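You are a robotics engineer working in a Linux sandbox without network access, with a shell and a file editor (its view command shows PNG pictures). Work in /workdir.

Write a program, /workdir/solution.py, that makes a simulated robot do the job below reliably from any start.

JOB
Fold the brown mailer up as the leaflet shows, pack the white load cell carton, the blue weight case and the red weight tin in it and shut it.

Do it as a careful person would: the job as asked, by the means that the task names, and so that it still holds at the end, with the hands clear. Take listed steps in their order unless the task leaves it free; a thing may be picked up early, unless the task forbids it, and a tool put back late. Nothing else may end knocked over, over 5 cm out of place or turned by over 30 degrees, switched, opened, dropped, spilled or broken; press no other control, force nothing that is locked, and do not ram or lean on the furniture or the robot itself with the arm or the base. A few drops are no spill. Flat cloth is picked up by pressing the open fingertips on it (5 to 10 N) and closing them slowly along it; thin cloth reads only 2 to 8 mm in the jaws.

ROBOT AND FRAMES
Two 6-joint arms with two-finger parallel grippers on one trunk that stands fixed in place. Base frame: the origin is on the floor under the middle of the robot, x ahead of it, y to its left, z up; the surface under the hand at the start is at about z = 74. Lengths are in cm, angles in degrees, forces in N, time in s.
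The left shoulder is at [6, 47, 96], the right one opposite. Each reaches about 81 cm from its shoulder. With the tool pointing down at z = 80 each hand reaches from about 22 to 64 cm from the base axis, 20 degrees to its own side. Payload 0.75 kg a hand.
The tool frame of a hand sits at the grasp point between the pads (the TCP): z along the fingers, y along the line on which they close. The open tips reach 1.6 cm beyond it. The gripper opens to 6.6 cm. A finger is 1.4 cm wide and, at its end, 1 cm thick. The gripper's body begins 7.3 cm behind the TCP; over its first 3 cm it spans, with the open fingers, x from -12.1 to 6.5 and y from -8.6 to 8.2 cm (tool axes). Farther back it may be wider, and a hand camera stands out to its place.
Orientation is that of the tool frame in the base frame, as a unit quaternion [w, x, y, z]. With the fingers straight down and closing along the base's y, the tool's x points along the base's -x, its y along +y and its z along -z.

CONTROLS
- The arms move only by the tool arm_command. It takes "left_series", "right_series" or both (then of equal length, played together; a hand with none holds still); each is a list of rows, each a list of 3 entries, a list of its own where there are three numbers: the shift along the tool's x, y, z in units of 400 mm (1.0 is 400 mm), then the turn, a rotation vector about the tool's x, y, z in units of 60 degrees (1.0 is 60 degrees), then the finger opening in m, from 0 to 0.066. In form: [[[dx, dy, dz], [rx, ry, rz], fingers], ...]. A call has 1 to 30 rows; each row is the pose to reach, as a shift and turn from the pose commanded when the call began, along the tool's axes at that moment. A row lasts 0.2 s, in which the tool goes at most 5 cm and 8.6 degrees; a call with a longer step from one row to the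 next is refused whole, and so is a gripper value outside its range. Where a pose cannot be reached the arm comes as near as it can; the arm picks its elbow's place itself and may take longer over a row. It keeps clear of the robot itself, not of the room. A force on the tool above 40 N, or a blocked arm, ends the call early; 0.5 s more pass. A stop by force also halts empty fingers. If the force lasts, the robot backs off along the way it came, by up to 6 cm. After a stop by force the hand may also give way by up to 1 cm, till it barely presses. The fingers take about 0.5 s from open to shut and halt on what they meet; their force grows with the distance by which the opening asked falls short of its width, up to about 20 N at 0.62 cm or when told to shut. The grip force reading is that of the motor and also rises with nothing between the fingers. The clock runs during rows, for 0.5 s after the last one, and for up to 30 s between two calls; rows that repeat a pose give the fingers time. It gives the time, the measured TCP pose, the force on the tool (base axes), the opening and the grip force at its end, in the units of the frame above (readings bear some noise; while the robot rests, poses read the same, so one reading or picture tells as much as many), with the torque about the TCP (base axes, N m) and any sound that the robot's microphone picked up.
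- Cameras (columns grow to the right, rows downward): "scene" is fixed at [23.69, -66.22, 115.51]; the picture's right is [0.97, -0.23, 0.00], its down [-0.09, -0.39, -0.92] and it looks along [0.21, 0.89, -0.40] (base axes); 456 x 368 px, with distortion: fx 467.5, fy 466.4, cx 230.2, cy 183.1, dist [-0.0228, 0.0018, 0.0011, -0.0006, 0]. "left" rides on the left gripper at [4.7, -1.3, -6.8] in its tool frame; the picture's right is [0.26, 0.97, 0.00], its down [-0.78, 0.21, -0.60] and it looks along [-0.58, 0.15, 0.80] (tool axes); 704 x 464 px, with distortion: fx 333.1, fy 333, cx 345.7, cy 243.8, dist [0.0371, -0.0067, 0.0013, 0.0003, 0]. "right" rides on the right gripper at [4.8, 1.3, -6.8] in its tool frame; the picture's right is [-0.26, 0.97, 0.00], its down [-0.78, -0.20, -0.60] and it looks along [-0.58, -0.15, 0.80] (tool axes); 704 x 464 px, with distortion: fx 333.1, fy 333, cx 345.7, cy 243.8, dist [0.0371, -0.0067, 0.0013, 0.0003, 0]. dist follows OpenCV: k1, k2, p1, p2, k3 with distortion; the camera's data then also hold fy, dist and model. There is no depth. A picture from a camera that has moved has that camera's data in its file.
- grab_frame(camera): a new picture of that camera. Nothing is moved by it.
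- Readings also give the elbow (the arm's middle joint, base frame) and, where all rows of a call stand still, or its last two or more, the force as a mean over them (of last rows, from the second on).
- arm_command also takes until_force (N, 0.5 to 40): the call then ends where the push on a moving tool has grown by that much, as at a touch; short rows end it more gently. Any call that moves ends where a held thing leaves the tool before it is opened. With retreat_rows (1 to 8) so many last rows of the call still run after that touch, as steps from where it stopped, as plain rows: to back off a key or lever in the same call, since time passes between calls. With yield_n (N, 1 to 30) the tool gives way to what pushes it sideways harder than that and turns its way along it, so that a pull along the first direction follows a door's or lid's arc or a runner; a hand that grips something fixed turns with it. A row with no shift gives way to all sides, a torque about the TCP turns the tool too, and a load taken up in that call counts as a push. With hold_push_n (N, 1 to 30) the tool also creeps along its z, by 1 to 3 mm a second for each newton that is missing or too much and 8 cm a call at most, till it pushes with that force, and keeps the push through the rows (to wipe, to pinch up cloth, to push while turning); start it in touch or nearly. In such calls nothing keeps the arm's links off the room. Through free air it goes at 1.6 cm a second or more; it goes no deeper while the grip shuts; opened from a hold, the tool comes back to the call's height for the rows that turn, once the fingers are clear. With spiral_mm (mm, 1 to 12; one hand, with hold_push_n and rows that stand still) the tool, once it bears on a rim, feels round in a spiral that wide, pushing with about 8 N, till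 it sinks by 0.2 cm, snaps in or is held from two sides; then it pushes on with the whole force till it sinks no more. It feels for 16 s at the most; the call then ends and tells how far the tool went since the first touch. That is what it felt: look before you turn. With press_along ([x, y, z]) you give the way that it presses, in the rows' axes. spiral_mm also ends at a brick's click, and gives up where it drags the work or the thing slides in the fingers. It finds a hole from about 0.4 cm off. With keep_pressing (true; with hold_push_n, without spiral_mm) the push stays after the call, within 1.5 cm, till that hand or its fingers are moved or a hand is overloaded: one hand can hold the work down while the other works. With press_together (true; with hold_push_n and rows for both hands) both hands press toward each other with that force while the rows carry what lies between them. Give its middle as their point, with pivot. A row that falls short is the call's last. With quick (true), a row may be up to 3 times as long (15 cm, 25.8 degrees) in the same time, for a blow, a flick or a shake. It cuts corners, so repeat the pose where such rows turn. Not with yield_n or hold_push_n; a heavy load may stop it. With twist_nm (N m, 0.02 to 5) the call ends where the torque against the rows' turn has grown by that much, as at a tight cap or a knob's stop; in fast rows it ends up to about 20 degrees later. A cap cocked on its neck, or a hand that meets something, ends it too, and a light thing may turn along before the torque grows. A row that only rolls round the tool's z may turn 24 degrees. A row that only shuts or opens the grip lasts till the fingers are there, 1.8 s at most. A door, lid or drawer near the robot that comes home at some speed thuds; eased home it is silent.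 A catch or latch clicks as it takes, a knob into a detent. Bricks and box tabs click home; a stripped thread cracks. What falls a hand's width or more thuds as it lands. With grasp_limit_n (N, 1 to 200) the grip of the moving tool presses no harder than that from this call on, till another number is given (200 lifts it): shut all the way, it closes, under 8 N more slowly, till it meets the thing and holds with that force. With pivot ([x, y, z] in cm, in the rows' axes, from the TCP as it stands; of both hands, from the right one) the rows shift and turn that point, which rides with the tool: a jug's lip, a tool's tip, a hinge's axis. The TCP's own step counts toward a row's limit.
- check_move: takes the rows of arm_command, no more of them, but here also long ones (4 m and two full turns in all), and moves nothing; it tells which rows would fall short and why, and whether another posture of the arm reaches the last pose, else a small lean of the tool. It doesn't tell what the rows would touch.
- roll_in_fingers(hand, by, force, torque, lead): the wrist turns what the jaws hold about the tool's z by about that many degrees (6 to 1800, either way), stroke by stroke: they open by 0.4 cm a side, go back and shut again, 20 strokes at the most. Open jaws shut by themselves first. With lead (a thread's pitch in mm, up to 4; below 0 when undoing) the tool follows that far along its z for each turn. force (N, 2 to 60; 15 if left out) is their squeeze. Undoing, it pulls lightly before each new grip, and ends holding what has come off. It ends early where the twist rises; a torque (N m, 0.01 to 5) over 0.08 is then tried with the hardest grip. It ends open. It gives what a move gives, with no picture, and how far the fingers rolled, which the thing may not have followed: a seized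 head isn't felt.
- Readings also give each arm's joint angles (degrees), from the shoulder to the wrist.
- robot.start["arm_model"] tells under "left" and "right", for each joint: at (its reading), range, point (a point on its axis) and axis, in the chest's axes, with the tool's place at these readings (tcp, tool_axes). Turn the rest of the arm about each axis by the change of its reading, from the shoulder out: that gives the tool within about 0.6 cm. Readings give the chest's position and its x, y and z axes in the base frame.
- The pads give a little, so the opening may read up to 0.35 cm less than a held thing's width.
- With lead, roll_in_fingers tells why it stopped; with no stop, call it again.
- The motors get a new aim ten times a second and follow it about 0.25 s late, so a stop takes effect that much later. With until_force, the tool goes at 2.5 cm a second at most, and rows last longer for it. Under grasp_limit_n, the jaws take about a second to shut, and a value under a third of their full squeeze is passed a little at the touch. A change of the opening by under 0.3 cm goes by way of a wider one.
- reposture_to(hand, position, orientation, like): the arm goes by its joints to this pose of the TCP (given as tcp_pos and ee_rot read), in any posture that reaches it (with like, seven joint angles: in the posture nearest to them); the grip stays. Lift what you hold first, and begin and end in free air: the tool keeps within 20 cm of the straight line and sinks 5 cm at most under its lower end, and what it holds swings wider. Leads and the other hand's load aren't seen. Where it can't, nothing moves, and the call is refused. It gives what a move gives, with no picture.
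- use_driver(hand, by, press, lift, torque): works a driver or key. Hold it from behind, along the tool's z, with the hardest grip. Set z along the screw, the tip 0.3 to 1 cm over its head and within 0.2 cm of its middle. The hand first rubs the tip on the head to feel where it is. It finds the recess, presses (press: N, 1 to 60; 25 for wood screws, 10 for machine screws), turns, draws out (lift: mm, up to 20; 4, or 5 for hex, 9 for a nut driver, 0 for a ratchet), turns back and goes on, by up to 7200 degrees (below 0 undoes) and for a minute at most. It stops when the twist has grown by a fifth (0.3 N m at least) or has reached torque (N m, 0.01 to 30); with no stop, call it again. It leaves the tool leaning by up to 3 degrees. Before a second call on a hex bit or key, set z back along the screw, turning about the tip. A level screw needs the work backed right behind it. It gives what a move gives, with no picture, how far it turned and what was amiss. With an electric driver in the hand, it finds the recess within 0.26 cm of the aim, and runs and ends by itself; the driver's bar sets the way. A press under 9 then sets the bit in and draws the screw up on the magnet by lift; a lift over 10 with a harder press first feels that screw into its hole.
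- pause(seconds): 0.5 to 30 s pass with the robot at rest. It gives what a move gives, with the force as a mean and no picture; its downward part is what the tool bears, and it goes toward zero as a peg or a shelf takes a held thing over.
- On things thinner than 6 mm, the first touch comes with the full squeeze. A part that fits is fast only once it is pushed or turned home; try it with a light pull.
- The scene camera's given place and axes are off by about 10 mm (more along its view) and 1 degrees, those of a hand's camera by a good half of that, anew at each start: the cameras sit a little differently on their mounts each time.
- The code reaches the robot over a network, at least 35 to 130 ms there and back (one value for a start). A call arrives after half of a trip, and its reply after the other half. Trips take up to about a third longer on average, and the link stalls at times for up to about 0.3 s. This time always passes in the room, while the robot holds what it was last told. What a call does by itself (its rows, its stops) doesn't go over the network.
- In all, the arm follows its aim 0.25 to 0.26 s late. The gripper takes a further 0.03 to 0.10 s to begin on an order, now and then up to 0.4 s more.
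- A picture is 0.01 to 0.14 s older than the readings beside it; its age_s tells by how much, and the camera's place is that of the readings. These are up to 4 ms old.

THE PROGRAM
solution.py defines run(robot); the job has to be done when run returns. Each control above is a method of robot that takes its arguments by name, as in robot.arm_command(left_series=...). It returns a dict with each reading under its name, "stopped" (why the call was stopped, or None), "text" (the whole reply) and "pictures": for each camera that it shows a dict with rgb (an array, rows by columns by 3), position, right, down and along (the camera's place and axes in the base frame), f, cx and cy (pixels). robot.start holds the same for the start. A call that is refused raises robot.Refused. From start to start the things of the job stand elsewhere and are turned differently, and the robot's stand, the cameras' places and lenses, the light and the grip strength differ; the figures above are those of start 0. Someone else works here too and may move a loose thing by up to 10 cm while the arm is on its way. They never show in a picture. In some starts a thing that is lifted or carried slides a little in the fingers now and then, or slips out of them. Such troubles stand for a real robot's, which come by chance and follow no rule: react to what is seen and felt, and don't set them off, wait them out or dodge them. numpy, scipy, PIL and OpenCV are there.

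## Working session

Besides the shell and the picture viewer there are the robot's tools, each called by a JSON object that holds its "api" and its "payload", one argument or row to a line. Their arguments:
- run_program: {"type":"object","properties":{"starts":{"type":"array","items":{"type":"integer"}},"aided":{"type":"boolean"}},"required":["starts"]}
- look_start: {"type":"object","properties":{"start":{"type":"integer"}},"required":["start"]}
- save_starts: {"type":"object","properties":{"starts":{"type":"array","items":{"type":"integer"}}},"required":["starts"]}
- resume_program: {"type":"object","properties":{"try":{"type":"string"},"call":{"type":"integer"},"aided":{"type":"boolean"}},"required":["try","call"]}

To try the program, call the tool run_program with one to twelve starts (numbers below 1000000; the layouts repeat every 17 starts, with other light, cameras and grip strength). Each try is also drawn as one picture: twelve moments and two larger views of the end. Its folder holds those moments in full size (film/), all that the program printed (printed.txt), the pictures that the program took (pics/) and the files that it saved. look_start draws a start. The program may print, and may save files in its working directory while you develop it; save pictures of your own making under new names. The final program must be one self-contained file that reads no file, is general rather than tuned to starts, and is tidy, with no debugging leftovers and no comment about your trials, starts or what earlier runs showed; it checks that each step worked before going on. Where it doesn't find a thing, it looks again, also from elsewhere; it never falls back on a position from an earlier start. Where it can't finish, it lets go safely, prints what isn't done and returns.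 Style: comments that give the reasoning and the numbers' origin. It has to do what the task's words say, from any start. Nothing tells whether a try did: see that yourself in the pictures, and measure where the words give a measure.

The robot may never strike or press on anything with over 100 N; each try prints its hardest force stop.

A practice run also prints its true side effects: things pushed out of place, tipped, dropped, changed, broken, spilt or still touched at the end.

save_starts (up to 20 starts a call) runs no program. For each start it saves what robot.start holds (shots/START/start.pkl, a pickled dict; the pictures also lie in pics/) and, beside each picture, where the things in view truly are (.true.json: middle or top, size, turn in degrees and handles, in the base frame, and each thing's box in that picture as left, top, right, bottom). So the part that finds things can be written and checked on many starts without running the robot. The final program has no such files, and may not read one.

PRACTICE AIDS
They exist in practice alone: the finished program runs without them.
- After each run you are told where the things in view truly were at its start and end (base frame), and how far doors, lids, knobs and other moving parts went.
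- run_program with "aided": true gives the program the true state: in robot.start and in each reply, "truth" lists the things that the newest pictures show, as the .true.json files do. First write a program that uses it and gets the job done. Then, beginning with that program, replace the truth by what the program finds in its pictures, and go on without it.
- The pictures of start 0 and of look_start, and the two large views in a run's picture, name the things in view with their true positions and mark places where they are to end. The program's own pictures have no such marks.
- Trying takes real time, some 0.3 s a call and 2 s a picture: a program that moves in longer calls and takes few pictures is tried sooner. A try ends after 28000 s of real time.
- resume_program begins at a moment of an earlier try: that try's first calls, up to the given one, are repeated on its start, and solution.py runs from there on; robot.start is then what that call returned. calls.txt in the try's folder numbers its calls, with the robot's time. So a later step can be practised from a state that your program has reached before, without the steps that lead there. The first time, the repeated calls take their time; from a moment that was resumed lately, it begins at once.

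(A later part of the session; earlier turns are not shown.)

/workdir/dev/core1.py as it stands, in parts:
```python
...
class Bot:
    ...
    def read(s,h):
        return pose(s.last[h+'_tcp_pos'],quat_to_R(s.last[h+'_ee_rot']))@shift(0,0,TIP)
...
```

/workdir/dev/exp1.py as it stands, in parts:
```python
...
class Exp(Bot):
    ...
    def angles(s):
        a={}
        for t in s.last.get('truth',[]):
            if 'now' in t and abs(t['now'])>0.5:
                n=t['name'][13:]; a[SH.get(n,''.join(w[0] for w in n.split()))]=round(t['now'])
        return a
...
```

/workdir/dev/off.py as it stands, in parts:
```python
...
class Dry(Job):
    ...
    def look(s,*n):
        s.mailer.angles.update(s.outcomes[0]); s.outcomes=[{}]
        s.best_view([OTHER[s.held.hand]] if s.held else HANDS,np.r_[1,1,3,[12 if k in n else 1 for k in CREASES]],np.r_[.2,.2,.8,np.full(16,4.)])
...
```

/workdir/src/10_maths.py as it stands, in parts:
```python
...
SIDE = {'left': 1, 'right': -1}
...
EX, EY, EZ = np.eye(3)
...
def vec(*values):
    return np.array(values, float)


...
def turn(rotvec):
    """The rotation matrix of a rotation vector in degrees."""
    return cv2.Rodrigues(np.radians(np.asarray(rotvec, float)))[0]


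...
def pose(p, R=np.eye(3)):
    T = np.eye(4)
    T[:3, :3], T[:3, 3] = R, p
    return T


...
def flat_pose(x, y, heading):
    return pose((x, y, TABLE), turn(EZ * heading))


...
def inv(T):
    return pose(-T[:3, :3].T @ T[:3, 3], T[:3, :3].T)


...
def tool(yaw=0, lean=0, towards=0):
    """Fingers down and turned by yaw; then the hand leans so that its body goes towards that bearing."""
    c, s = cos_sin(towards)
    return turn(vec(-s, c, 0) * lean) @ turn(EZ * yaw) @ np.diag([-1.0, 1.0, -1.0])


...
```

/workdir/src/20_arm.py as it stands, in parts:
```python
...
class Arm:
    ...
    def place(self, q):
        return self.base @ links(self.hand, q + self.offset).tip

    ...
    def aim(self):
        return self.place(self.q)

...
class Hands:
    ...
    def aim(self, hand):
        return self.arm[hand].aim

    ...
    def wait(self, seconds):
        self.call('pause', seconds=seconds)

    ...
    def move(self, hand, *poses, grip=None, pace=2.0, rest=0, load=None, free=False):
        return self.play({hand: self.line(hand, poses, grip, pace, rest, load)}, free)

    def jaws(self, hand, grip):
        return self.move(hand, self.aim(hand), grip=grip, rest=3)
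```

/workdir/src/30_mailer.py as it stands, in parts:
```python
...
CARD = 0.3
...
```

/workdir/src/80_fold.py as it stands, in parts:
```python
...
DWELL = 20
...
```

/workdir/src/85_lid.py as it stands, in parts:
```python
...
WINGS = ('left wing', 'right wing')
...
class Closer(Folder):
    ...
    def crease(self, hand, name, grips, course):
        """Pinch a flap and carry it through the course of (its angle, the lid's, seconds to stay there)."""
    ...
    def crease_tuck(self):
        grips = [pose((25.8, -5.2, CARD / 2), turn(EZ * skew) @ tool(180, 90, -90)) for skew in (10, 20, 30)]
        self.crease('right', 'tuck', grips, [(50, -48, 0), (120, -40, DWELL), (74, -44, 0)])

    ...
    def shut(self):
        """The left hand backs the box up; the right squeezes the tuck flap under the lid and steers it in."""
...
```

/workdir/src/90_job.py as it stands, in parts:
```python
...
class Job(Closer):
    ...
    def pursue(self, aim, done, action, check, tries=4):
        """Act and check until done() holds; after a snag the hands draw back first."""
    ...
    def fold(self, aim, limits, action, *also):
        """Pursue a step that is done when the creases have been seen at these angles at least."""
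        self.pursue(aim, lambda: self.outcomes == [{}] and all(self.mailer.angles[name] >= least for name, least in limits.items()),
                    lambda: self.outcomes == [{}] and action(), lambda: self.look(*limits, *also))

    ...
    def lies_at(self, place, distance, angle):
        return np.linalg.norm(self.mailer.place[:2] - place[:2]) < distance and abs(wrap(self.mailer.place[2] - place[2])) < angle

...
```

```bash
cd /workdir; cat src/80_fold.py
```

```text
# ---------------------------------------------------------------------------------------------- folding the box

# Creased card springs back to two thirds of (peak angle - 10.5) if the peak is held for 20 s. So walls and ears
# are bent to about 150 degrees to stand at 85. Each push needs the other hand to hold the card, in line with it.
DWELL = 20
WING_GRIP = pose((18, 9.6, CARD / 2), turn(EZ * -10) @ tool(0, 90, 90))
# Where the blank is worked on: short of the table's far side while it is flat, then clear of the near edge,
# and last where both hands reach into the box and round its lid.
WORK, FOLD, PACK = vec(35.8, 7, 0), vec(41.5, 6.5, 0), vec(35.3, 1.5, 4)
# For each push: the holding hand, its spot on the card, its orientation (out of the other's way) and force.
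HOLDS = {'left wing': ('right', (13.2, -5.5), tool(50, 35, -130), 12),
         'back': ('right', (-3.5, -5), tool(90, 25, -165), 15),
         'front': ('right', (2, -10), tool(68, 33, -78), 15),
         'left': ('right', (-0.8, -4.5), tool(170, 18, -95), 15),
         'right': ('left', (0, 4), tool(90, 22, 92), 14)}
EAR_PUSHES = {'left front ear': tool(-185, 30, 80), 'left back ear': tool(-170, 38, 115),
              'right front ear': tool(170, 30, -78), 'right back ear': tool(140, 33, -115)}


class Folder(Carrier):
    """Slides the blank into place and folds its walls. Poses and loads here are in the mailer's frame."""

    def work(self, hand, rows):
        """Play rows while the holding hand bears the reaction; where that hand gives way, the mailer has too."""
        M = self.mailer.pose
        loads = [np.zeros(6) if row.load is None else np.resize(np.r_[row.load, 0, 0, 0], 6) for row in rows]
        loads = [(load.reshape(2, 3) @ M[:3, :3].T).ravel() for load in loads]
        series = {hand: [Row(M @ row.pose, row.grip, load) for row, load in zip(rows, loads)]}
        held = self.held
        if held:
            series[held.hand] = [Row(held.pose, 0, -held.force * EZ - load[:3] * vec(1, 1, 0)) for load in loads]
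        finished = self.play(series)
        if held:
            self.held = held._replace(tip=self.tip(held.hand)[:3, 3])
            self.mailer.place = self.mailer.place + (self.held.tip - held.tip) * vec(1, 1, 0)
        return finished

    def tow(self, place):
        """One stroke of sliding the blank under pressed fingertips: one hand shifts it, two also turn it.

        The card creeps under the fingers and follows some 88 % of their way.
        """
        centre, goal = (apply(flat_pose(*p), BLANK_CENTRE) for p in (self.mailer.place, place))
        way, swing = (goal - centre) / 0.88, np.clip(wrap(place[2] - self.mailer.place[2]) / 0.88, -45, 45)
        if np.linalg.norm(way) > 4 or abs(swing) < 2.5:
            swing, spots = 0, {'left' if centre[1] > 0 else 'right': centre}
        else:
            spots = {hand: min(self.inner_points(), key=lambda p: np.linalg.norm(
                p - centre - turn(EZ * -swing / 2) @ vec(0, 11.5 * SIDE[hand], 0))) for hand in HANDS}
        self.stand_by(*(set(HANDS) - set(spots)))
        landed = {}
        for hand, spot in spots.items():
            R = tool(0, 10 if len(spots) == 2 else 0, 130 * SIDE[hand])
            T = pose((*spot[:2], TABLE + CARD + support(R, EZ)), R)
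            self.fly(hand, shift(0, 0, 4) @ T, 0)
            landed[hand] = self.touch(hand, T, 7)
        series, count = {}, math.ceil((np.linalg.norm(way) + abs(swing) / 5) / 0.6)
        for hand, T in landed.items():
            path = [T[:3, 3] + way * s + (turn(EZ * swing * s) - np.eye(3)) @ (T[:3, 3] - centre) for s in steps(0, 1, count)]
            drags = unit(np.diff([T[:3, 3], *path], axis=0)) * 2.5  # the table's friction
            series[hand] = [Row(pose(p, T[:3, :3]), 0, drag - 7 * EZ) for p, drag in zip(path, drags)]
            series[hand] += [series[hand][-1]._replace(load=-7 * EZ)] * 2
        self.play(series)
        self.play({hand: self.line(hand, [shift(0, 0, 1) @ self.aim(hand)], pace=0.3)
                   + [Row(shift(0, 0, 4) @ self.aim(hand), 0)] for hand in landed})
        heading = self.mailer.place[2] + swing * 0.88
        self.mailer.place = np.r_[(centre + way * 0.88 - turn(EZ * heading) @ BLANK_CENTRE)[:2], heading]

    def inner_points(self):
        """Points of the blank that have card all round them for 2 cm."""
        card = self.mailer.points()
        ring = np.c_[BEARINGS[::3] * 2.6, np.zeros(12)]
        return card[cKDTree(card).query(card[:, None] + ring)[0].max(1) < 0.65]

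    def catch_edge(self, hand, T, outward):
        """Slide a fingertip along the table up to the card's edge, and press it there so that friction can lift it."""
        def at(out, up=0.0):
            return self.mailer.pose @ shift(*(outward * out + EZ * up)) @ T

        self.fly(hand, at(0.7, 4), 0)
        level = self.touch(hand, at(0.7), 2)[2, 3] - at(0.7)[2, 3]
        n, before = self.mailer.pose[:3, :3] @ outward, -0.7
        for force in (3, 4.5, 6, 7.5):  # the table's friction may stop the finger short
            self.move(hand, at(-0.1, level), pace=0.4, rest=2, load=-force * n - 2 * EZ)
            depth = (at(0)[:3, 3] - self.tip(hand)[:3, 3]) @ n
            if depth > 0.1 or (depth > -0.3 and depth - before < 0.08):
                break
            before = depth
        self.play({hand: [Row(at(-0.1, level + 0.12 * s), 0, -(force + (3 - force) * s) * n - 2 * (1 - s) * EZ)
                          for s in np.linspace(0, 1, 10)]})

    def swing(self, hand, stance, hinge, axis, angles, width):
        """Bend a crease through the angles. stance(angle) gives the hand's pose, the point pushed and a preload.

        The arms are soft, so the crease's resistance (0.025 N cm a degree and cm, less than half of that once
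        it yields at 10.5 degrees) is allowed for, and more is added while the finger lags.
        """
        def row(angle):
            T, point, preload = stance(angle)
            tangent = np.cross(axis, point - hinge)
            moment = 0.025 * width * max(0, min(angle, 10.5 + 0.445 * (angle - 10.5)))
            force = unit(tangent) * np.clip(moment / np.linalg.norm(tangent) + extra, -2, 14) + preload
            return Row(T, 0, np.r_[force, np.cross(point - T[:3, 3], force)])

        extra = 0
        for start, end in zip(angles, angles[1:]):
            count = math.ceil(max(2, abs(end - start) / 4, gap(stance(start)[0], stance(end)[0])[0] / 0.8))
            self.work(hand, [row(angle) for angle in steps(start, end, count)])
            T, point, _ = stance(end)
            reached = apply(inv(self.mailer.pose) @ self.tip(hand) @ inv(T), point)
            extra += 1.5 * (point - reached) @ unit(np.cross(axis, point - hinge))

    def lift_flap(self, hand, name, spot, bearing, length, width, yaw, peak):
        """Raise a flat flap by friction on its edge, slip the finger under it, and bend it over to the peak angle."""
        outward, hinge = vec(*cos_sin(bearing), 0), vec(*spot, CARD / 2)

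        def way(angle):
            return outward * cos_sin(angle)[0] + EZ * cos_sin(angle)[1]

        def stance(angle):
            lean = np.interp(angle, (15, 60, 150), (0, 25, 35))
            depth = np.interp(angle, (0, 30, 45, 65, 85), (0, 0.1, 0.3, 0.9, 1.3))
            on_edge = angle + lean < 90  # first the finger's side meets the edge, then its end meets the flap's face
            point = hinge + way(angle - 90) * CARD / 2 + way(angle) * (length - depth * (not on_edge))
            corner = point - way(90 - lean) * depth * on_edge
            return (pose(corner + way(-lean) * 0.9, tool(yaw, lean, bearing)), point,
                    -way(angle) * np.interp(angle, (45, 70), (3, 0)))

        start = self.mailer.angles[name] - 12
        if start < 15:
            start = 1.5
            self.catch_edge(hand, stance(0)[0], outward)
        else:
            self.fly(hand, self.mailer.pose @ shift(*(outward * 2.5 + EZ)) @ stance(start)[0], 0)
            self.move(hand, self.mailer.pose @ stance(start)[0], pace=0.8)
        self.swing(hand, stance, hinge, np.cross(outward, EZ), [*np.arange(start, peak - 4, 10), peak, peak], width)
        if peak > 100:
            self.wait(DWELL)
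        self.work(hand, [Row(stance(angle)[0], 0) for angle in np.arange(peak - 5, 0.55 * peak - 12, -5)])
        self.move(hand, shift(*(self.mailer.pose[:3, :3] @ outward * 2 + 6 * EZ)) @ self.aim(hand))

    def lift_wing(self):
        """The lid's left wing is raised first, as a handle: the back wall has no free edge of its own."""
        self.hold(*HOLDS['left wing'])
        self.outcomes = [{'left wing': 45}, {'left wing': 5}]
        self.lift_flap('left', 'left wing', (18.1, 7.7), 90, 4.85, 10, 0, 98)

    def raise_back(self):
        """Pinch the wing and carry it so that the back wall bends over while the lid folds away behind it."""
        wing = self.mailer.angles['left wing']
        course = np.array([(0, 0, max(wing, 48)), (20, 0, 35), (40, 0, 20), (60, 0, 10), (100, -5, 0), (115, -17, 0),
                           (130, -40, 0), (155, -88, 0)])  # back wall, lid and wing; the hand stays above the walls

        def grip_at(back, lid, wing):
            return frames({'back': back, 'lid': lid, 'left wing': wing})['left wing'] @ WING_GRIP

        def stance(back):
            lid, wing = (np.interp(back, course[:, 0], column) for column in course.T[1:])
            return grip_at(back, lid, wing), apply(frames({'back': back})['back'], (11.42, 5, CARD / 2)), np.zeros(3)

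        self.hold(*HOLDS['back'], 'left wing')
        start, wing = max(0, self.mailer.angles['back']), self.mailer.angles['left wing']
        # Over the table the hand cannot lie flatter than a wing at 48 degrees; it is lowered to meet a flatter one.
        steep = max(wing, 48 - start)
        T = self.mailer.pose @ grip_at(start, self.mailer.angles['lid'], steep)
        face = self.mailer.frames({'left wing': steep})['left wing'][:3, 2]
        under = shift(*face * math.radians(wing - steep) * 4.8) @ T
        self.fly('left', under @ shift(0, 0, -5), 2.4)
        self.move('left', under @ shift(0, 0, -3.5), rest=1, free=True)
        self.move('left', under @ shift(0, 0, -2), T, pace=0.7, rest=1)
        self.jaws('left', 0)
        if self.width('left') < 0.08:
            raise Snag('the fingers missed the wing')
        self.outcomes = [{'back': 83, 'lid': -48, 'left wing': 8, 'left back ear': -8, 'right back ear': -8},
                         {'back': 20, 'lid': 0, 'left wing': 30}]
        self.swing('left', stance, PANELS['back'].hinge, PANELS['back'].axis, [*np.arange(start, 151, 10), 155, 155], 17)
        self.wait(DWELL)
        self.move('left', *[self.mailer.pose @ grip_at(*angles) for angles in steps(course[-1], (86, -48, 8), 4)], pace=0.7)
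        self.release('right')
        self.move('left', flat_pose(*FOLD + (0.3, 0, 0)) @ grip_at(86, -48, 8), pace=0.7, rest=1)
        self.mailer.place = FOLD.copy()
        self.jaws('left', 3)
        self.move('left', self.aim('left') @ shift(0, 0, -6), pace=1)

    def raise_front(self):
        self.hold(*HOLDS['front'])
        self.outcomes = [{'front': 85, 'left front ear': 0, 'right front ear': 0}, {'front': 5}]
        self.lift_flap('left', 'front', (-5.65, -6), 180, 5.7, 17, -90, 148)

    def fold_ear(self, name):
        """Push the ear round with a fingertip, low down so that its wall is not bent along."""
        hand, wall, _ = name.split()
        self.hold(*HOLDS[hand])
        F, R = frames(self.mailer.angles)[wall], EAR_PUSHES[name]
        hinge = apply(F, PANELS[name].hinge + EX * (5.65 + 1.6) * (1 if wall == 'back' else -1))
        axis = F[:3, :3] @ PANELS[name].axis

        def stance(angle):
            spoke = turn(axis * angle) @ EY * SIDE[hand]
            face = np.cross(spoke, axis)
            return pose(hinge + 3.7 * spoke + face * (support(R, face) + CARD / 2), R), hinge + 3.7 * spoke, np.zeros(3)

        start = self.mailer.angles[name] - 15
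        T = self.mailer.pose @ stance(start)[0]
        self.fly(hand, shift(0, 4 * SIDE[hand], 2) @ T if start < 15 else shift(0, 0, 6) @ T, 0)
        self.move(hand, T, pace=1.5, free=True)
        self.outcomes = [{name: 87}, {name: 10}]
        self.swing(hand, stance, hinge, axis, [start, *np.arange(start + 30, 140, 20), 148, 148], 5.3)
        self.wait(DWELL)
        self.work(hand, [Row(stance(angle)[0], 0) for angle in range(142, 75, -6)])
        self.move(hand, shift(0, 2 * SIDE[hand], 8) @ self.aim(hand), pace=1.5)

    def pinch_wall(self, hand, R=tool(), x=0.0):
        """Grip the finished double wall on the hand's own side."""
        T = self.mailer.at((x, 8.5 * SIDE[hand], 2.5), R)
        self.fly(hand, shift(0, 0, 6) @ T, 3)
        self.move(hand, T, pace=1.2, rest=1)
        self.jaws(hand, 0)
        if not 0.5 < self.width(hand) < 1.6:  # two layers and their gap measure 0.95
            raise Snag('the fingers missed the wall')
        return T

    def hold_for_side(self, hand):
        if hand == 'right':
            self.hold(*HOLDS['right'])
        elif not (self.held and self.width(self.held.hand) > 0.5):
            self.release(*HANDS)
            self.stand_by('left')
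            self.held = Hold('right', self.pinch_wall('right'), 8, self.tip('right')[:3, 3])
            self.confirm()

    def roll_side(self, hand):
        """Lift the side flap by its edge, raise the outer wall, and roll the inner wall over it with open jaws.

        The course is counted by the inner wall's total turn: flat at 0, upright at 90, hanging inside at 270.
        """
        s, (outer, top, inner) = SIDE[hand], (f'{hand} {part}' for part in ('outer', 'top', 'inner'))
        upright = 6 if hand == 'right' else 0  # the right hand needs this lean to reach

        def way(angle):
            return vec(0, s * cos_sin(angle)[0], cos_sin(angle)[1])

        def resistance(angle):
            return 7.5 * min(1, angle / 12) * (1 + angle / 300)  # N cm for these 11 cm creases

        def stance(total):
            raised = np.interp(total, (50, 141), (0, 91))
            rolled = (total - raised) * np.interp(total, (200, 270), (0.53, 0.5))
            root = vec(0, 8.82 * s, CARD / 2)
            hinge, along, face = root + 5.83 * way(raised) + 0.65 * way(raised + rolled), way(total), way(total - 90)
            lean = np.interp(total, (8, 35, 70, 120, 170, 250, 270), (0, 40, 40, 20, upright, upright, 0))
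            depth, on_edge = np.interp(total, (0, 20, 30, 50, 215, 270), (0, 0.1, 0.3, 2.8, 2.8, 1)), total + lean < 90
            point = hinge + face * CARD / 2 + along * (5.48 - depth * (not on_edge))
            corner = point - way(90 - lean) * depth * on_edge + way(-lean) * np.interp(total + lean, (160, 200), (0.9, 0))
            # Late in the roll the second finger keeps the outer wall upright.
            grip = (np.interp(total, (105, 165), (0, 5)) if total <= 165 else
                    np.clip(8.97 + np.interp(total, (180, 215), (0.6, 0)) - s * corner[1], 0, 5))
            push = resistance(total - raised - rolled) / ((point - hinge) @ along)
            levers = s * np.cross(point - root, [-face, along])[:, 0]
            rub = np.clip((1.2 * resistance(raised) - push * levers[0]) / max(levers[1], 1), 0, push) * (60 < total < 200)
            force = (along * (rub - np.interp(total, (35, 55), (3, 0))) - face * push if total < 215 else
                     -EZ * push * abs(face[2]))
            return pose(corner + way(-lean) * grip / 2, tool(0, lean, 90 * s)), grip, force, point

        def row(total):
            T, grip, force, point = stance(total)
            return Row(T, grip, np.r_[force + extra, np.cross(point - T[:3, 3], force + extra)])

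        self.hold_for_side(hand)
        angles, extra = self.mailer.angles, np.zeros(3)
        start = angles[outer] + angles[top] + angles[inner]
        if start > 125:  # it has sprung back from a roll: come down astride it and draw it in again
            start, M = 220, self.mailer.pose
            crest = s * apply(frames(angles)[outer], (0, 13.4 * s, 0))[1]
            self.fly(hand, M @ pose((0, s * (crest - 2), 9.5), tool(0, upright, 90 * s)), 5.5)
            self.work(hand, [Row(pose((0, s * (crest - 2), z), tool(0, upright, 90 * s)), 5.5) for z in steps(9.5, 4.2, 10)])
            self.work(hand, [Row(blend(inv(M) @ self.aim(hand), stance(220)[0], k), 5.5 + (stance(220)[1] - 5.5) * k)
                             for k in steps(0, 1, 12)])
        elif start > 30:  # its edge is already off the table
            start = 50
            self.fly(hand, self.mailer.pose @ shift(0, 5 * s, 1) @ stance(50)[0], 0)
            self.move(hand, self.mailer.pose @ stance(50)[0], pace=0.8)
        else:
            start = 1.5
            self.catch_edge(hand, stance(0)[0], way(0))
        self.outcomes = [{outer: 90, top: 81, inner: 98}, {outer: 52, top: 50, inner: 64}, {outer: 5, top: 5, inner: 5}]
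        for end in range(int(start) // 10 * 10 + 10, 251, 10):
            self.work(hand, [row(total) for total in steps(start, end, 5 if end < 55 else 3)])
            lag = stance(end)[0][:3, 3] - (inv(self.mailer.pose) @ self.tip(hand))[:3, 3]
            start, extra = end, np.clip(extra + lag * vec(1, end > 55, 0), -3, 3)
        self.latch(hand)

    def latch(self, hand):
        """Squeeze the two walls together low down until the tabs click into the floor's slots."""
        self.heard = ''
        for grip, z in ((2.0, 1.3), (1.5, 1.0), (1.0, 0.9), (0.7, 0.9), (1.1, 0.9), (2.4, 1.2)):
            y = 8.97 - grip / 2 if 1 < grip < 2.2 else 8.5
            rows = [Row(pose((0, SIDE[hand] * y, z), tool()), grip, -3 * EZ)] * 4
            if not self.work(hand, rows):
                self.work(hand, rows)
        self.rise(hand, 7)
        self.press_ridge(hand)

    def press_ridge(self, hand):
        """Tabs that only stand over their slots go home when the wall's top is pressed."""
        R = tool(0, 8, 90 * SIDE[hand]) if hand == 'right' else tool()
        if hand in self.unsure:
            self.anchor(hand)
        self.move(hand, self.mailer.at((0, 8.4 * SIDE[hand], 8), R), grip=0, rest=2, free=True)
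        self.move(hand, self.mailer.at((0, 8.4 * SIDE[hand], 6.6), R), pace=0.5)
        for force in (10, 16):
            self.move(hand, self.mailer.at((0, 8.4 * SIDE[hand], 6.1), R), load=-force * EZ, rest=3)
        self.rise(hand, 4)

    def drag(self, place):
        """Move the box by one of its finished walls."""
        hand = 'right' if self.mailer.place[1] < 9 else 'left'
        self.release(*HANDS)
        self.stand_by(OTHER[hand])
        grip = inv(self.mailer.pose) @ self.pinch_wall(hand, tool(0, 10, 180), -1)
        self.move(hand, flat_pose(*place) @ grip, pace=0.8, rest=1)
        self.mailer.place = place.copy()
        self.jaws(hand, 2.5)
        self.rise(hand, 7)
```

```bash
cd /workdir; cat src/85_lid.py src/90_job.py; cat dev/hooks.py dev/b.sh dev/off.py
```

```text
# ---------------------------------------------------------------------------------------------- the lid

WINGS = ('left wing', 'right wing')


def astride(F, outward, along, grip, roll, tilt, inset, flip):
    """Jaws across a crease of the lid, whose point F is: one finger on the lid, inset from it, one on the flap.

    The closing line is rolled that far from the lid's plane, and the hand tilted along the crease.
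    """
    (c, s), (c_tilt, s_tilt) = cos_sin(roll), cos_sin(tilt)
    jaw, back = outward * c + EZ * s, outward * s - EZ * c
    y, z = jaw * flip, -(back * c_tilt + along * s_tilt)
    return F @ pose(-outward * inset - EZ * CARD / 2 + jaw * grip / 2 + back * 0.7 * s_tilt, np.c_[np.cross(y, z), y, z])


def squeeze(angle, reach, roll, slack):
    """The inset and the opening with which rolled jaws hold a flap at that angle, reach cm from its crease."""
    (c, s), (c_roll, s_roll) = cos_sin(angle), cos_sin(roll)
    depth = reach * s + (1 - c) * CARD / 2 + slack
    return depth * c_roll / s_roll - reach * c - s * CARD / 2, depth / s_roll


class Closer(Folder):
    """Creases the lid's flaps and shuts it. The empty-handed box slides at 1 N, so nothing here pushes it one way."""

    def crease(self, hand, name, grips, course):
        """Pinch a flap and carry it through the course of (its angle, the lid's, seconds to stay there)."""
        def changes(key):
            return {name: key[0], 'lid': key[1]}

        def stance(key, grip):
            return self.mailer.frames(changes(key))[name] @ grip

        self.stand_by(OTHER[hand])
        course = [(max(-8, self.mailer.angles[name]), self.mailer.angles['lid'], 0), *course]
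        keys = [course[0], *(key for a, b in zip(course, course[1:]) for key in steps(a, b, 3))]
        grip = self.roomiest(hand, grips, [(lambda grip, key=key: stance(key, grip), 1, changes(key)) for key in keys])
        T = stance(course[0], grip)
        self.fly(hand, T @ shift(0, 0, -4), 4.5)
        self.move(hand, T @ shift(0, 0, -1), pace=1.2, free=True)
        self.move(hand, T, rest=1)
        self.jaws(hand, 0)
        if self.width(hand) < 0.08:
            raise Snag(f'the fingers missed the {name} flap')
        self.outcomes = [{name: 70, 'lid': course[-1][1] - 2}, changes(course[0])]
        for a, b in zip(course, course[1:]):
            if not self.move(hand, *[stance(key, grip) for key in steps(a, b, 11)], pace=1, rest=1):
                raise Snag(f'the {name} flap slipped out of the fingers')
            if b[2]:
                self.wait(b[2])
        self.jaws(hand, 3)
        self.move(hand, self.aim(hand) @ shift(0, 0, -5), pace=1.2)

    # The flaps are left at about 70 degrees: they then spring against the walls, and that holds the lid shut.
    def crease_tuck(self):
        grips = [pose((25.8, -5.2, CARD / 2), turn(EZ * skew) @ tool(180, 90, -90)) for skew in (10, 20, 30)]
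        self.crease('right', 'tuck', grips, [(50, -48, 0), (120, -40, DWELL), (74, -44, 0)])

    def crease_wing(self, hand, then=()):
        s, lid = SIDE[hand], self.mailer.angles['lid']
        grips = [pose((17.6, s * 10.5, CARD / 2), turn(EZ * -s * skew) @ tool(0, 90, 90 * s)) for skew in (9, 12, 15, 19, 24)]
        course = [(50, lid, 0), (120, lid + 4, DWELL), (72, lid + 4, 0)] * int(self.mailer.angles[hand + ' wing'] < 60)
        self.crease(hand, hand + ' wing', grips, course + list(then))

    def follow(self, rows_of, course, count=8):
        """Play, for each hand, the rows that its function makes of the keys along the course."""
        for a, b in zip(course, course[1:]):
            for _ in range(2):
                if self.play({hand: [row(*key) for key in steps(a, b, count)] for hand, row in rows_of.items()}):
                    break
                a = b

    def best_variant(self, hand, row, variants, course):
        keys = [course[0], *(key for a, b in zip(course, course[1:]) for key in steps(a, b, 2))]
        variant = self.roomiest(hand, variants, [(lambda variant, key=key: row(*key, variant).pose, 4, {'lid': key[0]})
                                                 for key in keys])
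        return lambda *key: row(*key, variant)

    def lower_wings(self):
        """Each hand squeezes a wing under the lid, and both swing the lid down till the walls hold the wings."""
        def rows(hand):
            def row(lid, inset, grip, roll, slack, force, variant):
                s = SIDE[hand]
                F = self.mailer.frames({'lid': lid})['lid'] @ shift(19, s * 7.7, CARD / 2 - slack)
                tilt = np.interp(lid, (0, 65), (abs(variant), 15))
                return Row(astride(F, EY * s, EX, grip, roll, tilt, inset, np.sign(variant)), grip, -force * s * F[:3, 1])
            return self.best_variant(hand, row, (35, -35, 45, -45, 55, -55), course)

        def key(wing, lid, slack, force):
            return lid, *squeeze(wing, 3.3, 62, slack), 62, slack, force

        start, inset = self.mailer.angles['lid'], squeeze(118, 3.3, 62, 0)[0]
        loose = key(min(self.mailer.angles[name] for name in WINGS) - 7, start, 0.5, 0)
        course = [np.subtract(loose, (0, 2.5, 0, 0, 0, 0)), loose, key(80, start, 0.4, 1.5), key(100, start, 0.2, 1.5),
                  *[key(118, max(start, lid), 0, 1.5) for lid in (start + 2, 25, 45, 66)], (66, inset, 4.3, 28, 0, 0)]
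        self.stand_by(*HANDS)
        rows_of = {}
        for hand in HANDS:
            rows_of[hand] = rows(hand)
            self.fly(hand, *rows_of[hand](*course[0])[:2])
        self.outcomes = [{'lid': 46, **dict.fromkeys(WINGS, 87)}, {'lid': 20, **dict.fromkeys(WINGS, 72)}]
        self.follow(rows_of, course)
        self.move('right', shift(0, -8, 6) @ self.aim('right'))
        # Held down for a while, the lid's crease sets far enough for the wings to stay between the walls.
        down = [(lid, inset, 4.3, roll, 0, 0) for lid, roll in ((66, 28), (70, 8), (80, 3), (52, 3), (40, 3))]
        self.follow({'left': rows_of['left']}, down[:3], 10)
        self.wait(30)
        self.follow({'left': rows_of['left']}, down[2:], 10)
        self.move('left', shift(0, 3, 4) @ self.aim('left'))

    def shut(self):
        """The left hand backs the box up; the right squeezes the tuck flap under the lid and steers it in."""
        def row(lid, inset, grip, roll, slack, force, press, variant):
            F = self.mailer.frames({'lid': lid})['lid'] @ shift(22.35, -1.5, CARD / 2 - slack)
            return Row(astride(F, EX, -EY, grip, roll, abs(variant), inset, np.sign(variant)), grip,
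                       -force * F[:3, 0] - press * EZ)

        def key(tuck, lid, slack, force):
            return max(lid, start), *squeeze(tuck, 3, 55, slack), 55, slack, force, 0

        self.stand_by('right')
        wall = turn(EY * (90 - self.mailer.angles['back']))
        T = self.mailer.at(vec(5.8, -1.2, 0) + wall @ vec(0.64, 0, 3.2), wall @ turn(EX * -33) @ tool(0, 24, 0))
        self.fly('left', shift(2, 0, 3) @ T, 6)
        self.move('left', shift(0.6, 0, 0) @ T, pace=1, free=True)
        self.move('left', T, pace=0.3, rest=1)
        start, inset = self.mailer.angles['lid'], squeeze(108, 3, 55, 0)[0]
        loose = key(self.mailer.angles['tuck'] - 11, start, 0.6, 0)
        course = [np.subtract(loose, (0, 2.5, 0, 0, 0, 0, 0)), loose, key(80, 48, 0.4, 2.5), key(100, 48, 0.2, 2.5),
                  key(112, 50, 0, 2.5), key(110, 62, 0, 2.5), key(108, 74, 0, 2.5),
                  (78, inset, 4.3, 25, 0, 0, 1), (86, inset, 4.3, -5, 0, 0, 2), (94, inset, 4.3, -8, 0, 0, 6)]
        right = self.best_variant('right', row, (17, 10, 24, -17, -10, -24), course)
        self.fly('right', *right(*course[0])[:2])
        self.outcomes = [{'lid': 95, 'tuck': 83}, {'lid': 70, 'tuck': 72}, {'lid': 46, 'tuck': 72}]
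        self.follow({'right': right}, course)
        self.wait(DWELL)
        self.rise('right', 6, 0.5)
        self.move('left', shift(2, 0, 4) @ self.aim('left'))


# ---------------------------------------------------------------------------------------------- the job

class Job(Closer):
    """The steps in the leaflet's order, each tried until the pictures show that it worked."""

    def pursue(self, aim, done, action, check, tries=4):
        """Act and check until done() holds; after a snag the hands draw back first."""
        for _ in range(tries):
            if done():
                return
            for part in (action, check):
                try:
                    part()
                except Snag as snag:
                    print(f'While trying to {aim}: {snag}.')
                    self.draw_back()
        if not done():
            raise GiveUp(f'could not {aim}')

    def fold(self, aim, limits, action, *also):
        """Pursue a step that is done when the creases have been seen at these angles at least."""
        self.pursue(aim, lambda: self.outcomes == [{}] and all(self.mailer.angles[name] >= least for name, least in limits.items()),
                    lambda: self.outcomes == [{}] and action(), lambda: self.look(*limits, *also))

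    def draw_back(self):
        """Let go of the card and leave it the way the fingers point, which is the way they came."""
        for hand in sorted(HANDS, key=lambda hand: bool(self.held) and self.held.hand == hand):
            for _ in range(3):
                try:
                    if self.space(hand).clearance(self.arm[hand].q)[0] < 2:
                        self.jaws(hand, self.width(hand) + 1.2 * (self.width(hand) > 0.08))
                        self.move(hand, shift(0, 0, 3) @ self.aim(hand) @ shift(0, 0, -4), pace=1)
                except Snag:
                    self.arm[hand].bias *= 0
        self.held = None

    def lies_at(self, place, distance, angle):
        return np.linalg.norm(self.mailer.place[:2] - place[:2]) < distance and abs(wrap(self.mailer.place[2] - place[2])) < angle

    def swept(self):
        """Points of the table that the blank and the fingers will pass over."""
        now, swing = self.mailer.place, wrap(-self.mailer.place[2])
        pivot = apply(flat_pose(*WORK), BLANK_CENTRE)
        turning = [np.r_[(pivot - turn(EZ * heading) @ BLANK_CENTRE)[:2], heading] for heading in now[2] + np.linspace(0, swing, 14)]
        rim = np.vstack([PANEL_POINTS[name] for name in PANELS])[::3]
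        standing = rim[rim[:, 0] < 11.5]  # the lid is in the air by the time the blank is at FOLD
        fingers = cover(np.array([(-2.5, -23), (2.5, -23), (2.5, 23), (-2.5, 23)]), [0])
        return np.vstack([apply(flat_pose(*place), rim) for place in [now, *steps(now, turning[0], 12), *turning]]
                         + [apply(flat_pose(*place), standing) for place in steps(WORK, FOLD, 3)]
                         + [apply(flat_pose(*FOLD), fingers), apply(flat_pose(*PACK), rim[abs(rim).max(1) < 12])])

    def make_room(self):
        swept = self.swept()
        barred = cKDTree(swept[:, :2])
        for item in sorted(self.items, key=lambda item: item.width):
            self.pursue(f'move the {item.name} aside',
                        lambda: item.place is not None and barred.query(item.points()[:, :2])[0].min() > 1,
                        lambda: item.place is not None and self.park(item, swept), lambda: self.find(item), 6)

    def place_blank(self):
        self.pursue('slide the blank into place', lambda: self.lies_at(WORK, 1, 3.5), lambda: self.tow(WORK), self.look, 12)

    def back_wall(self):
        def action():
            if self.mailer.angles['back'] < 25:
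                self.place_blank()
                self.fold('lift the wing', {'left wing': 28}, self.lift_wing)
            self.raise_back()
        self.fold('raise the back wall', {'back': 72}, action, 'lid')

    def front_wall(self):
        self.fold('raise the front wall', {'front': 72}, self.raise_front)

    def ears(self):
        for name in EAR_PUSHES:
            self.fold(f'fold in the {name}', {name: 65}, lambda: self.fold_ear(name))

    def sides(self):
        for hand in ('right', 'left'):
            self.fold(f'lock the {hand} wall', {f'{hand} outer': 80, f'{hand} top': 55, f'{hand} inner': 75},
                      lambda: self.roll_side(hand))
            self.mailer.angles.update({f'{hand} outer': 90, f'{hand} top': 81, f'{hand} inner': 99,
                                       f'{hand} front ear': 90, f'{hand} back ear': 90})
            self.slack.update({name: 0.5 for name in CREASES if name.startswith(hand) and 'wing' not in name})

    def place_box(self):
        self.pursue('move the box', lambda: self.lies_at(PACK, 1.2, 5), lambda: self.drag(PACK), lambda: self.look('lid'))

    def pack_all(self):
        for item in self.items:
            def check():
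                self.find(item)
                self.look()
            self.pursue(f'pack the {item.name}', lambda: self.packed(item),
                        lambda: item.place is not None and self.pack(item), check, 7)

    def lid_flaps(self):
        self.place_box()
        self.look('lid', 'tuck')
        self.fold('crease the tuck flap', {'tuck': 60}, self.crease_tuck, 'lid', 'right wing')
        self.fold('crease the right wing', {'right wing': 60}, lambda: self.crease_wing('right'), 'lid', 'left wing')
        self.fold('crease the left wing', {'left wing': 60, 'lid': -12},
                  lambda: self.crease_wing('left', [(70, 26, DWELL), (70, 8, 0)]))

    def wings(self):
        self.fold('get the wings into the box', {'lid': 36}, self.lower_wings, 'tuck')

    def close(self):
        self.fold('shut the lid', {'lid': 88}, self.shut)
        self.stand_by(*HANDS)

# ======================= DEV HOOKS
import pickle,base64,time,traceback
np.set_printoptions(suppress=True,linewidth=170,precision=2)
CAL={'left':([0.48,-0.1,-0.64-0.25,-1.23,2.44,-0.71],[-0.21,0.14,-0.29,0.53,-0.11,-0.08-0.2]),'right':([0.54,0.63,-0.71-0.12,-1.22,-1.33,1.99],[0.46,-0.11,-0.46,-0.54,0.17,0.27])}
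NAMES={'front wall':'front','back wall':'back','lid':'lid','tuck flap':'tuck'}
for _s in HANDS: NAMES.update({_s+' '+a:_s+' '+b for a,b in(('front ear','front ear'),('back ear','back ear'),('outer wall','outer'),('wall top','top'),('inner wall','inner'),('lid wing','wing'))})
SHORT={k:(k if ' ' not in k else k[0].upper()+k.split(' ',1)[1].replace('front ','f').replace('back ','b')) for k in CREASES}
class Spy:
    def __init__(s,r,n=0): s.r=r; s.n=n; s.start=r.start; s.Refused=r.Refused; s.ang={}; s.things={}; s.place=None; s.tilt=0; s.seen=set(); s.upd(r.start); s.pics=0; s.pt=0
    def upd(s,r):
        s.seen=set()
        for t in r.get('truth') or []:
            s.things[t['name']]=t
            if t['name']=='brown mailer': s.place=vec(*t['centre'][:2],wrap(t['yaw']+90)); s.tilt=t['tilt']
            elif 'now' in t and t['name'][13:] in NAMES: s.ang[NAMES[t['name'][13:]]]=t['now']; s.seen.add(NAMES[t['name'][13:]])
    def __getattr__(s,k):
        def f(**kw):
            s.n+=1; s.pics+=k=='grab_frame'; t=time.time(); r=getattr(s.r,k)(**kw); s.upd(r); s.pt+=(time.time()-t)*(k=='grab_frame')
            extra=[l for l in r['text'].split('\n') if l.startswith(('heard','stopped')) or 'out of reach' in l]
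            if extra: print('   !!',s.n,[e[:90] for e in extra])
            return r
        return f
def say(w,label,h,keys=''):
    r=w.reply; s=w.robot; M=w.mailer.pose
    print(f"{r['time_s']:4.0f} {label:8s}",h[0],(inv(M)@w.tip(h))[:3,3].round(1),'e',(M[:3,:3].T@(w.tip(h)-w.aim(h))[:3,3]).round(1),'F',np.round(r[h+'_force']).astype(int),'g',round(w.width(h),1),'dM',None if s.place is None else (s.place-w.mailer.place).round(1),s.tilt,' '.join(f"{SHORT[k]}{'=' if k in s.seen else '~'}{v:.0f}" for k,v in s.ang.items() if SHORT[k] in keys.split()))
def sync(w):
    w.robot.grab_frame(camera='scene'); w.mailer.place=w.robot.place.copy(); w.mailer.angles.update(w.robot.ang)
def ckpt(w,name):
    d={k:v for k,v in w.__dict__.items() if k not in('robot','reply')}
    pickle.dump(dict(n=w.robot.n,ang=w.robot.ang,d=pickle.dumps(plain(d))),open(f'ck_{name}.pkl','wb')); print('CKPT',name,w.robot.n,'t',round(w.reply['time_s']),'pics',w.robot.pics,'cpu',round(time.process_time()))
def plain(o):
    if isinstance(o,dict): return {k:plain(v) for k,v in o.items()}
    if isinstance(o,list): return [plain(v) for v in o]
    if type(o).__name__ in('Sighting','Hold'): return ('#',type(o).__name__,tuple(o))
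    if type(o).__name__ in('Arm','Mailer','Item','Table'): return ('@',type(o).__name__,plain(o.__dict__))
    return o
def unplain(o):
    if isinstance(o,dict): return {k:unplain(v) for k,v in o.items()}
    if isinstance(o,list): return [unplain(v) for v in o]
    if isinstance(o,tuple) and len(o)==3 and isinstance(o[0],str):
        if o[0]=='#': return globals()[o[1]](*o[2])
        if o[0]=='@': x=object.__new__(globals()[o[1]]); x.__dict__.update(unplain(o[2])); return x
    return o
def resume(cls,robot):
    if not STATE: return cls(Spy(robot))
    st=pickle.loads(base64.b64decode(STATE)); w=cls(Spy(robot,st['n'])); w.robot.ang={**st['ang'],**w.robot.ang}; w.__dict__.update(unplain(pickle.loads(st['d']))); return w
def items_line(w):
    out=[]
    for it in w.items:
        t=w.robot.things.get(it.name)
        out.append(f"{it.colour} {None if it.place is None else np.round(it.place,1)}"+('' if t is None or it.place is None else f" err{np.round(it.place[:2]-t['centre'][:2],1)}"))
    return ' '.join(out)
_look,_recognise,_touch=Worker.look,recognise,Worker.touch
SHARES=[]
def recognise(m,v,g,s):
    d,sh=_recognise(m,v,g,s); SHARES.append(round(sh,2)); return d,sh
def look(w,*names):
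    SHARES.clear(); moved=set(names)|{k for o in w.outcomes for k in o}; v=_look(w,*names); s=w.robot; m=w.mailer
    bad=[k for k in CREASES if k in moved or (k in s.seen and abs(s.ang[k]-m.angles[k])>6)]
    print(f"  {w.reply['time_s']:4.0f} #{s.n} look",''.join(x.hand[0] for x in v),[float(x) for x in SHARES],m.place.round(1),'' if s.place is None else (m.place-s.place).round(1),' '.join(f"{SHORT[k]} {m.angles[k]:.0f}"+(f"/{s.ang[k]:.0f}" if k in s.seen else '') for k in bad)); return v
def touch(w,h,T,f):
    R=_touch(w,h,T,f); print(f"   touch {h[0]} rise {R[2,3]-T[2,3]:.2f} e",(w.tip(h)-R)[:3,3].round(1),'Fz',round(w.reply[h+'_force'][2])); return R
Worker.look,Worker.touch=look,touch
def draw_table(w,name='map.png'):
    t=w.table; h=np.logical_and.accumulate(t.solid).sum(0); im=np.dstack([h*50,h*50+t.mat*60,h*50]).clip(0,255).astype(np.uint8); im=cv2.resize(im,None,fx=6,fy=6,interpolation=cv2.INTER_NEAREST)
    for P,c in [(w.mailer.points(),(60,140,220))]+[(i.points(),(0,0,255)) for i in w.items if i.place is not None]:
        for p in P: cv2.circle(im,(int((p[1]-t.LOW[1]+.5)*6),int((p[0]-t.LOW[0]+.5)*6)),1,c,-1)
    cv2.line(im,(0,int((t.edge-20)*6)),(2000,int((t.edge-20)*6)),(255,0,0)); cv2.imwrite(name,im[::-1,::-1])
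STAGES='survey make_room place_blank regauge back_wall front_wall ears sides place_box pack_all lid_flaps wings close'.split()
Job.regauge=lambda w: w.gauge(4)
_carry=Job.carry
def carry(w,item,hand,grip,target):
    print(f'   carry {item.colour} {hand} lean {grip.lean} w {grip.width}',item.place.round(1),'->',target[:2,3].round(1),round(heading_of(target))); _carry(w,item,hand,grip,target)
Job.carry=carry
_find=Job.find
def find(w,item): _find(w,item); print('   found',items_line(w).split(item.colour)[1][:44])
Job.find=find
def stages(robot,first='survey',last='close',prep=None):
    w=resume(Job,robot); t=time.time()
    if prep: prep(w)
    try:
        for name in STAGES[STAGES.index(first):STAGES.index(last)+1]:
            getattr(w,name)()
            if name=='survey': print('mailer',w.mailer.place.round(2),len(w.sightings),len(w.rests),'edge',w.table.edge,items_line(w)); draw_table(w)
            ckpt(w,name)
    except Exception: print(traceback.format_exc()[-900:])
    print('real',round(time.time()-t),'pic time',round(w.robot.pt)); return w
#!/bin/bash
# usage: b.sh [ckpt.pkl] < script      (dev build: src + hooks + script)
cd /workdir
{ cat src/[0-9]*.py; if [ -n "$1" ]; then echo "STATE='$(base64 -w0 $1)'"; else echo "STATE=''"; fi; cat dev/hooks.py; cat; } > solution.py
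python -c "import ast;ast.parse(open('solution.py').read())"
[ -n "$1" ] && python -c "import pickle,numpy;print('resume at',pickle.load(open('$1','rb'))['n'])"
true
import glob,pickle,time
exec(''.join(open(f).read() for f in sorted(glob.glob('/workdir/src/[0-9]*.py')))); STATE=''; exec(open('/workdir/dev/hooks.py').read())
class Fake:
    Refused=ValueError
    def __init__(s): s.start=pickle.load(open('/workdir/shots/4/start.pkl','rb')); s.t=0; s.n=0
    def arm_command(s,**k):
        s.n+=1; s.t+=.5+.2*max(len(v) for v in k.values()); return {**s.start,'text':'','stopped':None,'time_s':s.t}
    def pause(s,seconds): s.t+=seconds; return {**s.start,'time_s':s.t}
    def reposture_to(s,**k): return s.start
class Dry(Job):
    "kinematics only: everything works as planned"
    closed=0.3
    def joints(s,h): return s.arm[h].q
    def tip(s,h): return s.aim(h)
    def width(s,h): return s.arm[h].grip or s.closed
    def holds(s,h,g): return True
    def touch(s,h,T,f): return _touch(s,h,T,f)
    def pinch_wall(s,*a):
        s.closed=1; T=super().pinch_wall(*a); return T
    def release(s,*h): super().release(*h)
    def look(s,*n):
        s.mailer.angles.update(s.outcomes[0]); s.outcomes=[{}]
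        s.best_view([OTHER[s.held.hand]] if s.held else HANDS,np.r_[1,1,3,[12 if k in n else 1 for k in CREASES]],np.r_[.2,.2,.8,np.full(16,4.)])
    def picture(s,h): return None
    def spot(s,i,v): return True
    def find(s,i): pass
    def fly(s,h,T,grip=None,*a,**k):
        g=s.arm[h].grip if grip is None else grip; c=s.space(h,g).clearance(s.arm[h].joints(T))[0]
        if c<1.0: print('     tight fly',h,round(c,1),traceback.extract_stack()[-2].name)
        return super().fly(h,T,grip,*a,**k)
    def play(s,series,free=False):
        for h,rows in series.items():
            m=joint_margin(s.arm[h].joints(np.array([r.pose for r in rows]))).min()
            if m<2: print('     margin',h,round(m,1),[f.name for f in traceback.extract_stack()[-4:-1]])
        return super().play(series,free)
    def roomiest(s,hand,options,stages):
        room=np.min([s.space(hand,g,c).clearance(s.arm[hand].joints(np.array([p(o) for o in options])),('table','things')) for p,g,c in stages],0); print('     room',hand,room.round(1))
        return super().roomiest(hand,options,stages)
def offline(place,items=(),**ang):
    w=Dry(Fake()); w.mailer=Mailer(place); LONG={v:k for k,v in SHORT.items()}; w.mailer.angles.update({LONG[k]:v for k,v in ang.items()})
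    w.lens=np.array([[333,0,345.7],[0,333,243.8],[0,0,1]]); w.size=(704,464); w.table.solid[:]=False; w.table.mat[2:]=True; w.table.solid[:2,7:34,:35]=True
    for it,p in zip(w.items,items): it.place=vec(*p)
    for h in HANDS: w.arm[h].q=solve(h,STAND_BY[h]); w.arm[h].command=STAND_BY[h]
    return w
BOX=dict(front=84,back=84,**{s+k:90 for s in 'LR' for k in('outer','top','inner','fear','bear')})
```

```bash
cd /workdir; python - <<'E'
import re
def sub(f,a,b):
    s=open(f).read(); assert s.count(a)==1,(f,a,s.count(a)); open(f,'w').write(s.replace(a,b))
sub('src/80_fold.py','''# Where the blank is worked on: short of the table's far side while it is flat, then clear of the near edge,
# and last where both hands reach into the box and round its lid.
WORK, FOLD, PACK = vec(35.8, 7, 0), vec(41.5, 6.5, 0), vec(35.3, 1.5, 4)''','''# Where the mailer is worked on: short of the table's far side while it is flat, then clear of the near edge,
# then where both hands reach into it and round its lid, and last where the left hand reaches behind it.
WORK, FOLD, PACK, SHUT = vec(35.8, 7, 0), vec(41.5, 6.5, 0), vec(33.7, -0.5, 0), vec(35.8, 3, 5)''')
sub('src/85_lid.py','''    def crease(self, hand, name, grips, course):
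        """Pinch a flap and carry it through the course of (its angle, the lid's, seconds to stay there)."""''','''    def crease(self, hand, name, grips, course, place=None):
        """Pinch a flap, carry it through the course of (its angle, the lid's, seconds there), and then to a place."""''')
sub('src/85_lid.py','''                self.wait(b[2])
        self.jaws(hand, 3)''','''                self.wait(b[2])
        if place is not None:
            self.move(hand, flat_pose(*place) @ inv(self.mailer.pose) @ self.aim(hand), pace=0.5, rest=1)
            self.mailer.place = place.copy()
        self.jaws(hand, 3)''')
s=open('src/85_lid.py').read()
a=s.index("    def crease_tuck"); b=s.index("    def follow")
s=s[:a]+'''    def crease_tuck(self):
        grips = [pose((25.8, -5.2, CARD / 2), turn(EZ * skew) @ tool(180, 90, -90)) for skew in (10, 15, 20, 30)]
        self.crease('right', 'tuck', grips, [(50, -48, 0), (120, -40, DWELL), (74, -44, 0)])

    def crease_wing(self, hand):
        lid = self.mailer.angles['lid']
        self.crease(hand, hand + ' wing', wing_grips(hand, (0, 5, 9, 12, 15, 19)),
                    [(50, lid, 0), (120, lid + 4, DWELL), (72, lid + 4, 0)])

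    def raise_lid(self):
        """Stand the lid up by its left wing, which also serves to move the box to where it is shut."""
        course = [(70, 26, DWELL)] * int(self.mailer.angles['lid'] < -5) + [(70, max(8, self.mailer.angles['lid']), 0)]
        self.crease('left', 'left wing', wing_grips('left', (36, 40, 45, 52)), course, SHUT)

'''+s[b:]
s=s.replace('''class Closer(Folder):''','''def wing_grips(hand, skews):
    """Pinches of a wing with the fingers in its plane, askew towards the lid's free end."""
    s = SIDE[hand]
    return [pose((17.6, s * 10.5, CARD / 2), turn(EZ * -s * skew) @ tool(0, 90, 90 * s)) for skew in skews]


class Closer(Folder):''')
open('src/85_lid.py','w').write(s)
sub('src/90_job.py','''        self.fold('crease the left wing', {'left wing': 60, 'lid': -12},
                  lambda: self.crease_wing('left', [(70, 26, DWELL), (70, 8, 0)]))

    def wings(self):
''','''        self.fold('crease the left wing', {'left wing': 60}, lambda: self.crease_wing('left'), 'lid')

    def wings(self):
        self.pursue('stand the lid up', lambda: self.mailer.angles['lid'] > -12 and self.lies_at(SHUT, 1.5, 5),
                    self.raise_lid, lambda: self.look('lid', *WINGS))
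''')
E
cat /tmp/d1.py; python /tmp/d1.py 2>&1 | tail -70
```

```text
exec(open('/workdir/dev/off.py').read())
w=offline((38,18,-9),[(43,-12,20),(31,-11,70),(55,-19,0)])
for name in STAGES[1:]:
    if name=='regauge': continue
    t=time.time(); getattr(w,name)(); print(name,w.robot.n,round(w.robot.t),'cpu',round(time.time()-t,1),w.mailer.place.round(1))
   carry white right lean 0 w 3.4 [ 43. -12.  20.] -> [ 45.5 -21.5] 30
   carry blue right lean 0 w 4.4 [ 31. -11.  70.] -> [ 30.5 -21.5] 60
make_room 21 34 cpu 6.5 [38. 18. -9.]
place_blank 40 71 cpu 3.6 [35.8  7.   0. ]
     tight fly left -0.7 raise_back
back_wall 99 179 cpu 5.1 [41.5  6.5  0. ]
front_wall 130 244 cpu 2.4 [41.5  6.5  0. ]
     margin left 0.4 ['<lambda>', 'fold_ear', 'move']
ears 201 467 cpu 7.5 [41.5  6.5  0. ]
sides 296 598 cpu 4.3 [41.5  6.5  0. ]
place_box 306 616 cpu 1.6 [33.7 -0.5  0. ]
   carry white right lean 6 w 3.4 [ 45.5 -21.5  30. ] -> [33.8  2.3] 0
   carry blue right lean 0 w 4.4 [ 30.5 -21.5  60. ] -> [ 30.5 -21.5] 60
   carry blue right lean 0 w 4.4 [ 30.5 -21.5  60. ] -> [ 30.5 -21.5] 60
   carry blue right lean 0 w 4.4 [ 30.5 -21.5  60. ] -> [ 30.5 -21.5] 60
   carry blue right lean 0 w 4.4 [ 30.5 -21.5  60. ] -> [ 30.5 -21.5] 60
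   carry blue right lean 0 w 4.4 [ 30.5 -21.5  60. ] -> [ 30.5 -21.5] 60
   carry blue right lean 0 w 4.4 [ 30.5 -21.5  60. ] -> [ 30.5 -21.5] 60
   carry blue right lean 0 w 4.4 [ 30.5 -21.5  60. ] -> [ 30.5 -21.5] 60
Traceback (most recent call last):
  File "/tmp/d1.py", line 5, in <module>
    t=time.time(); getattr(w,name)(); print(name,w.robot.n,round(w.robot.t),'cpu',round(time.time()-t,1),w.mailer.place.round(1))
                   ~~~~~~~~~~~~~~~^^
  File "<string>", line 2011, in pack_all
  File "<string>", line 1935, in pursue
GiveUp: could not pack the blue weight case
```

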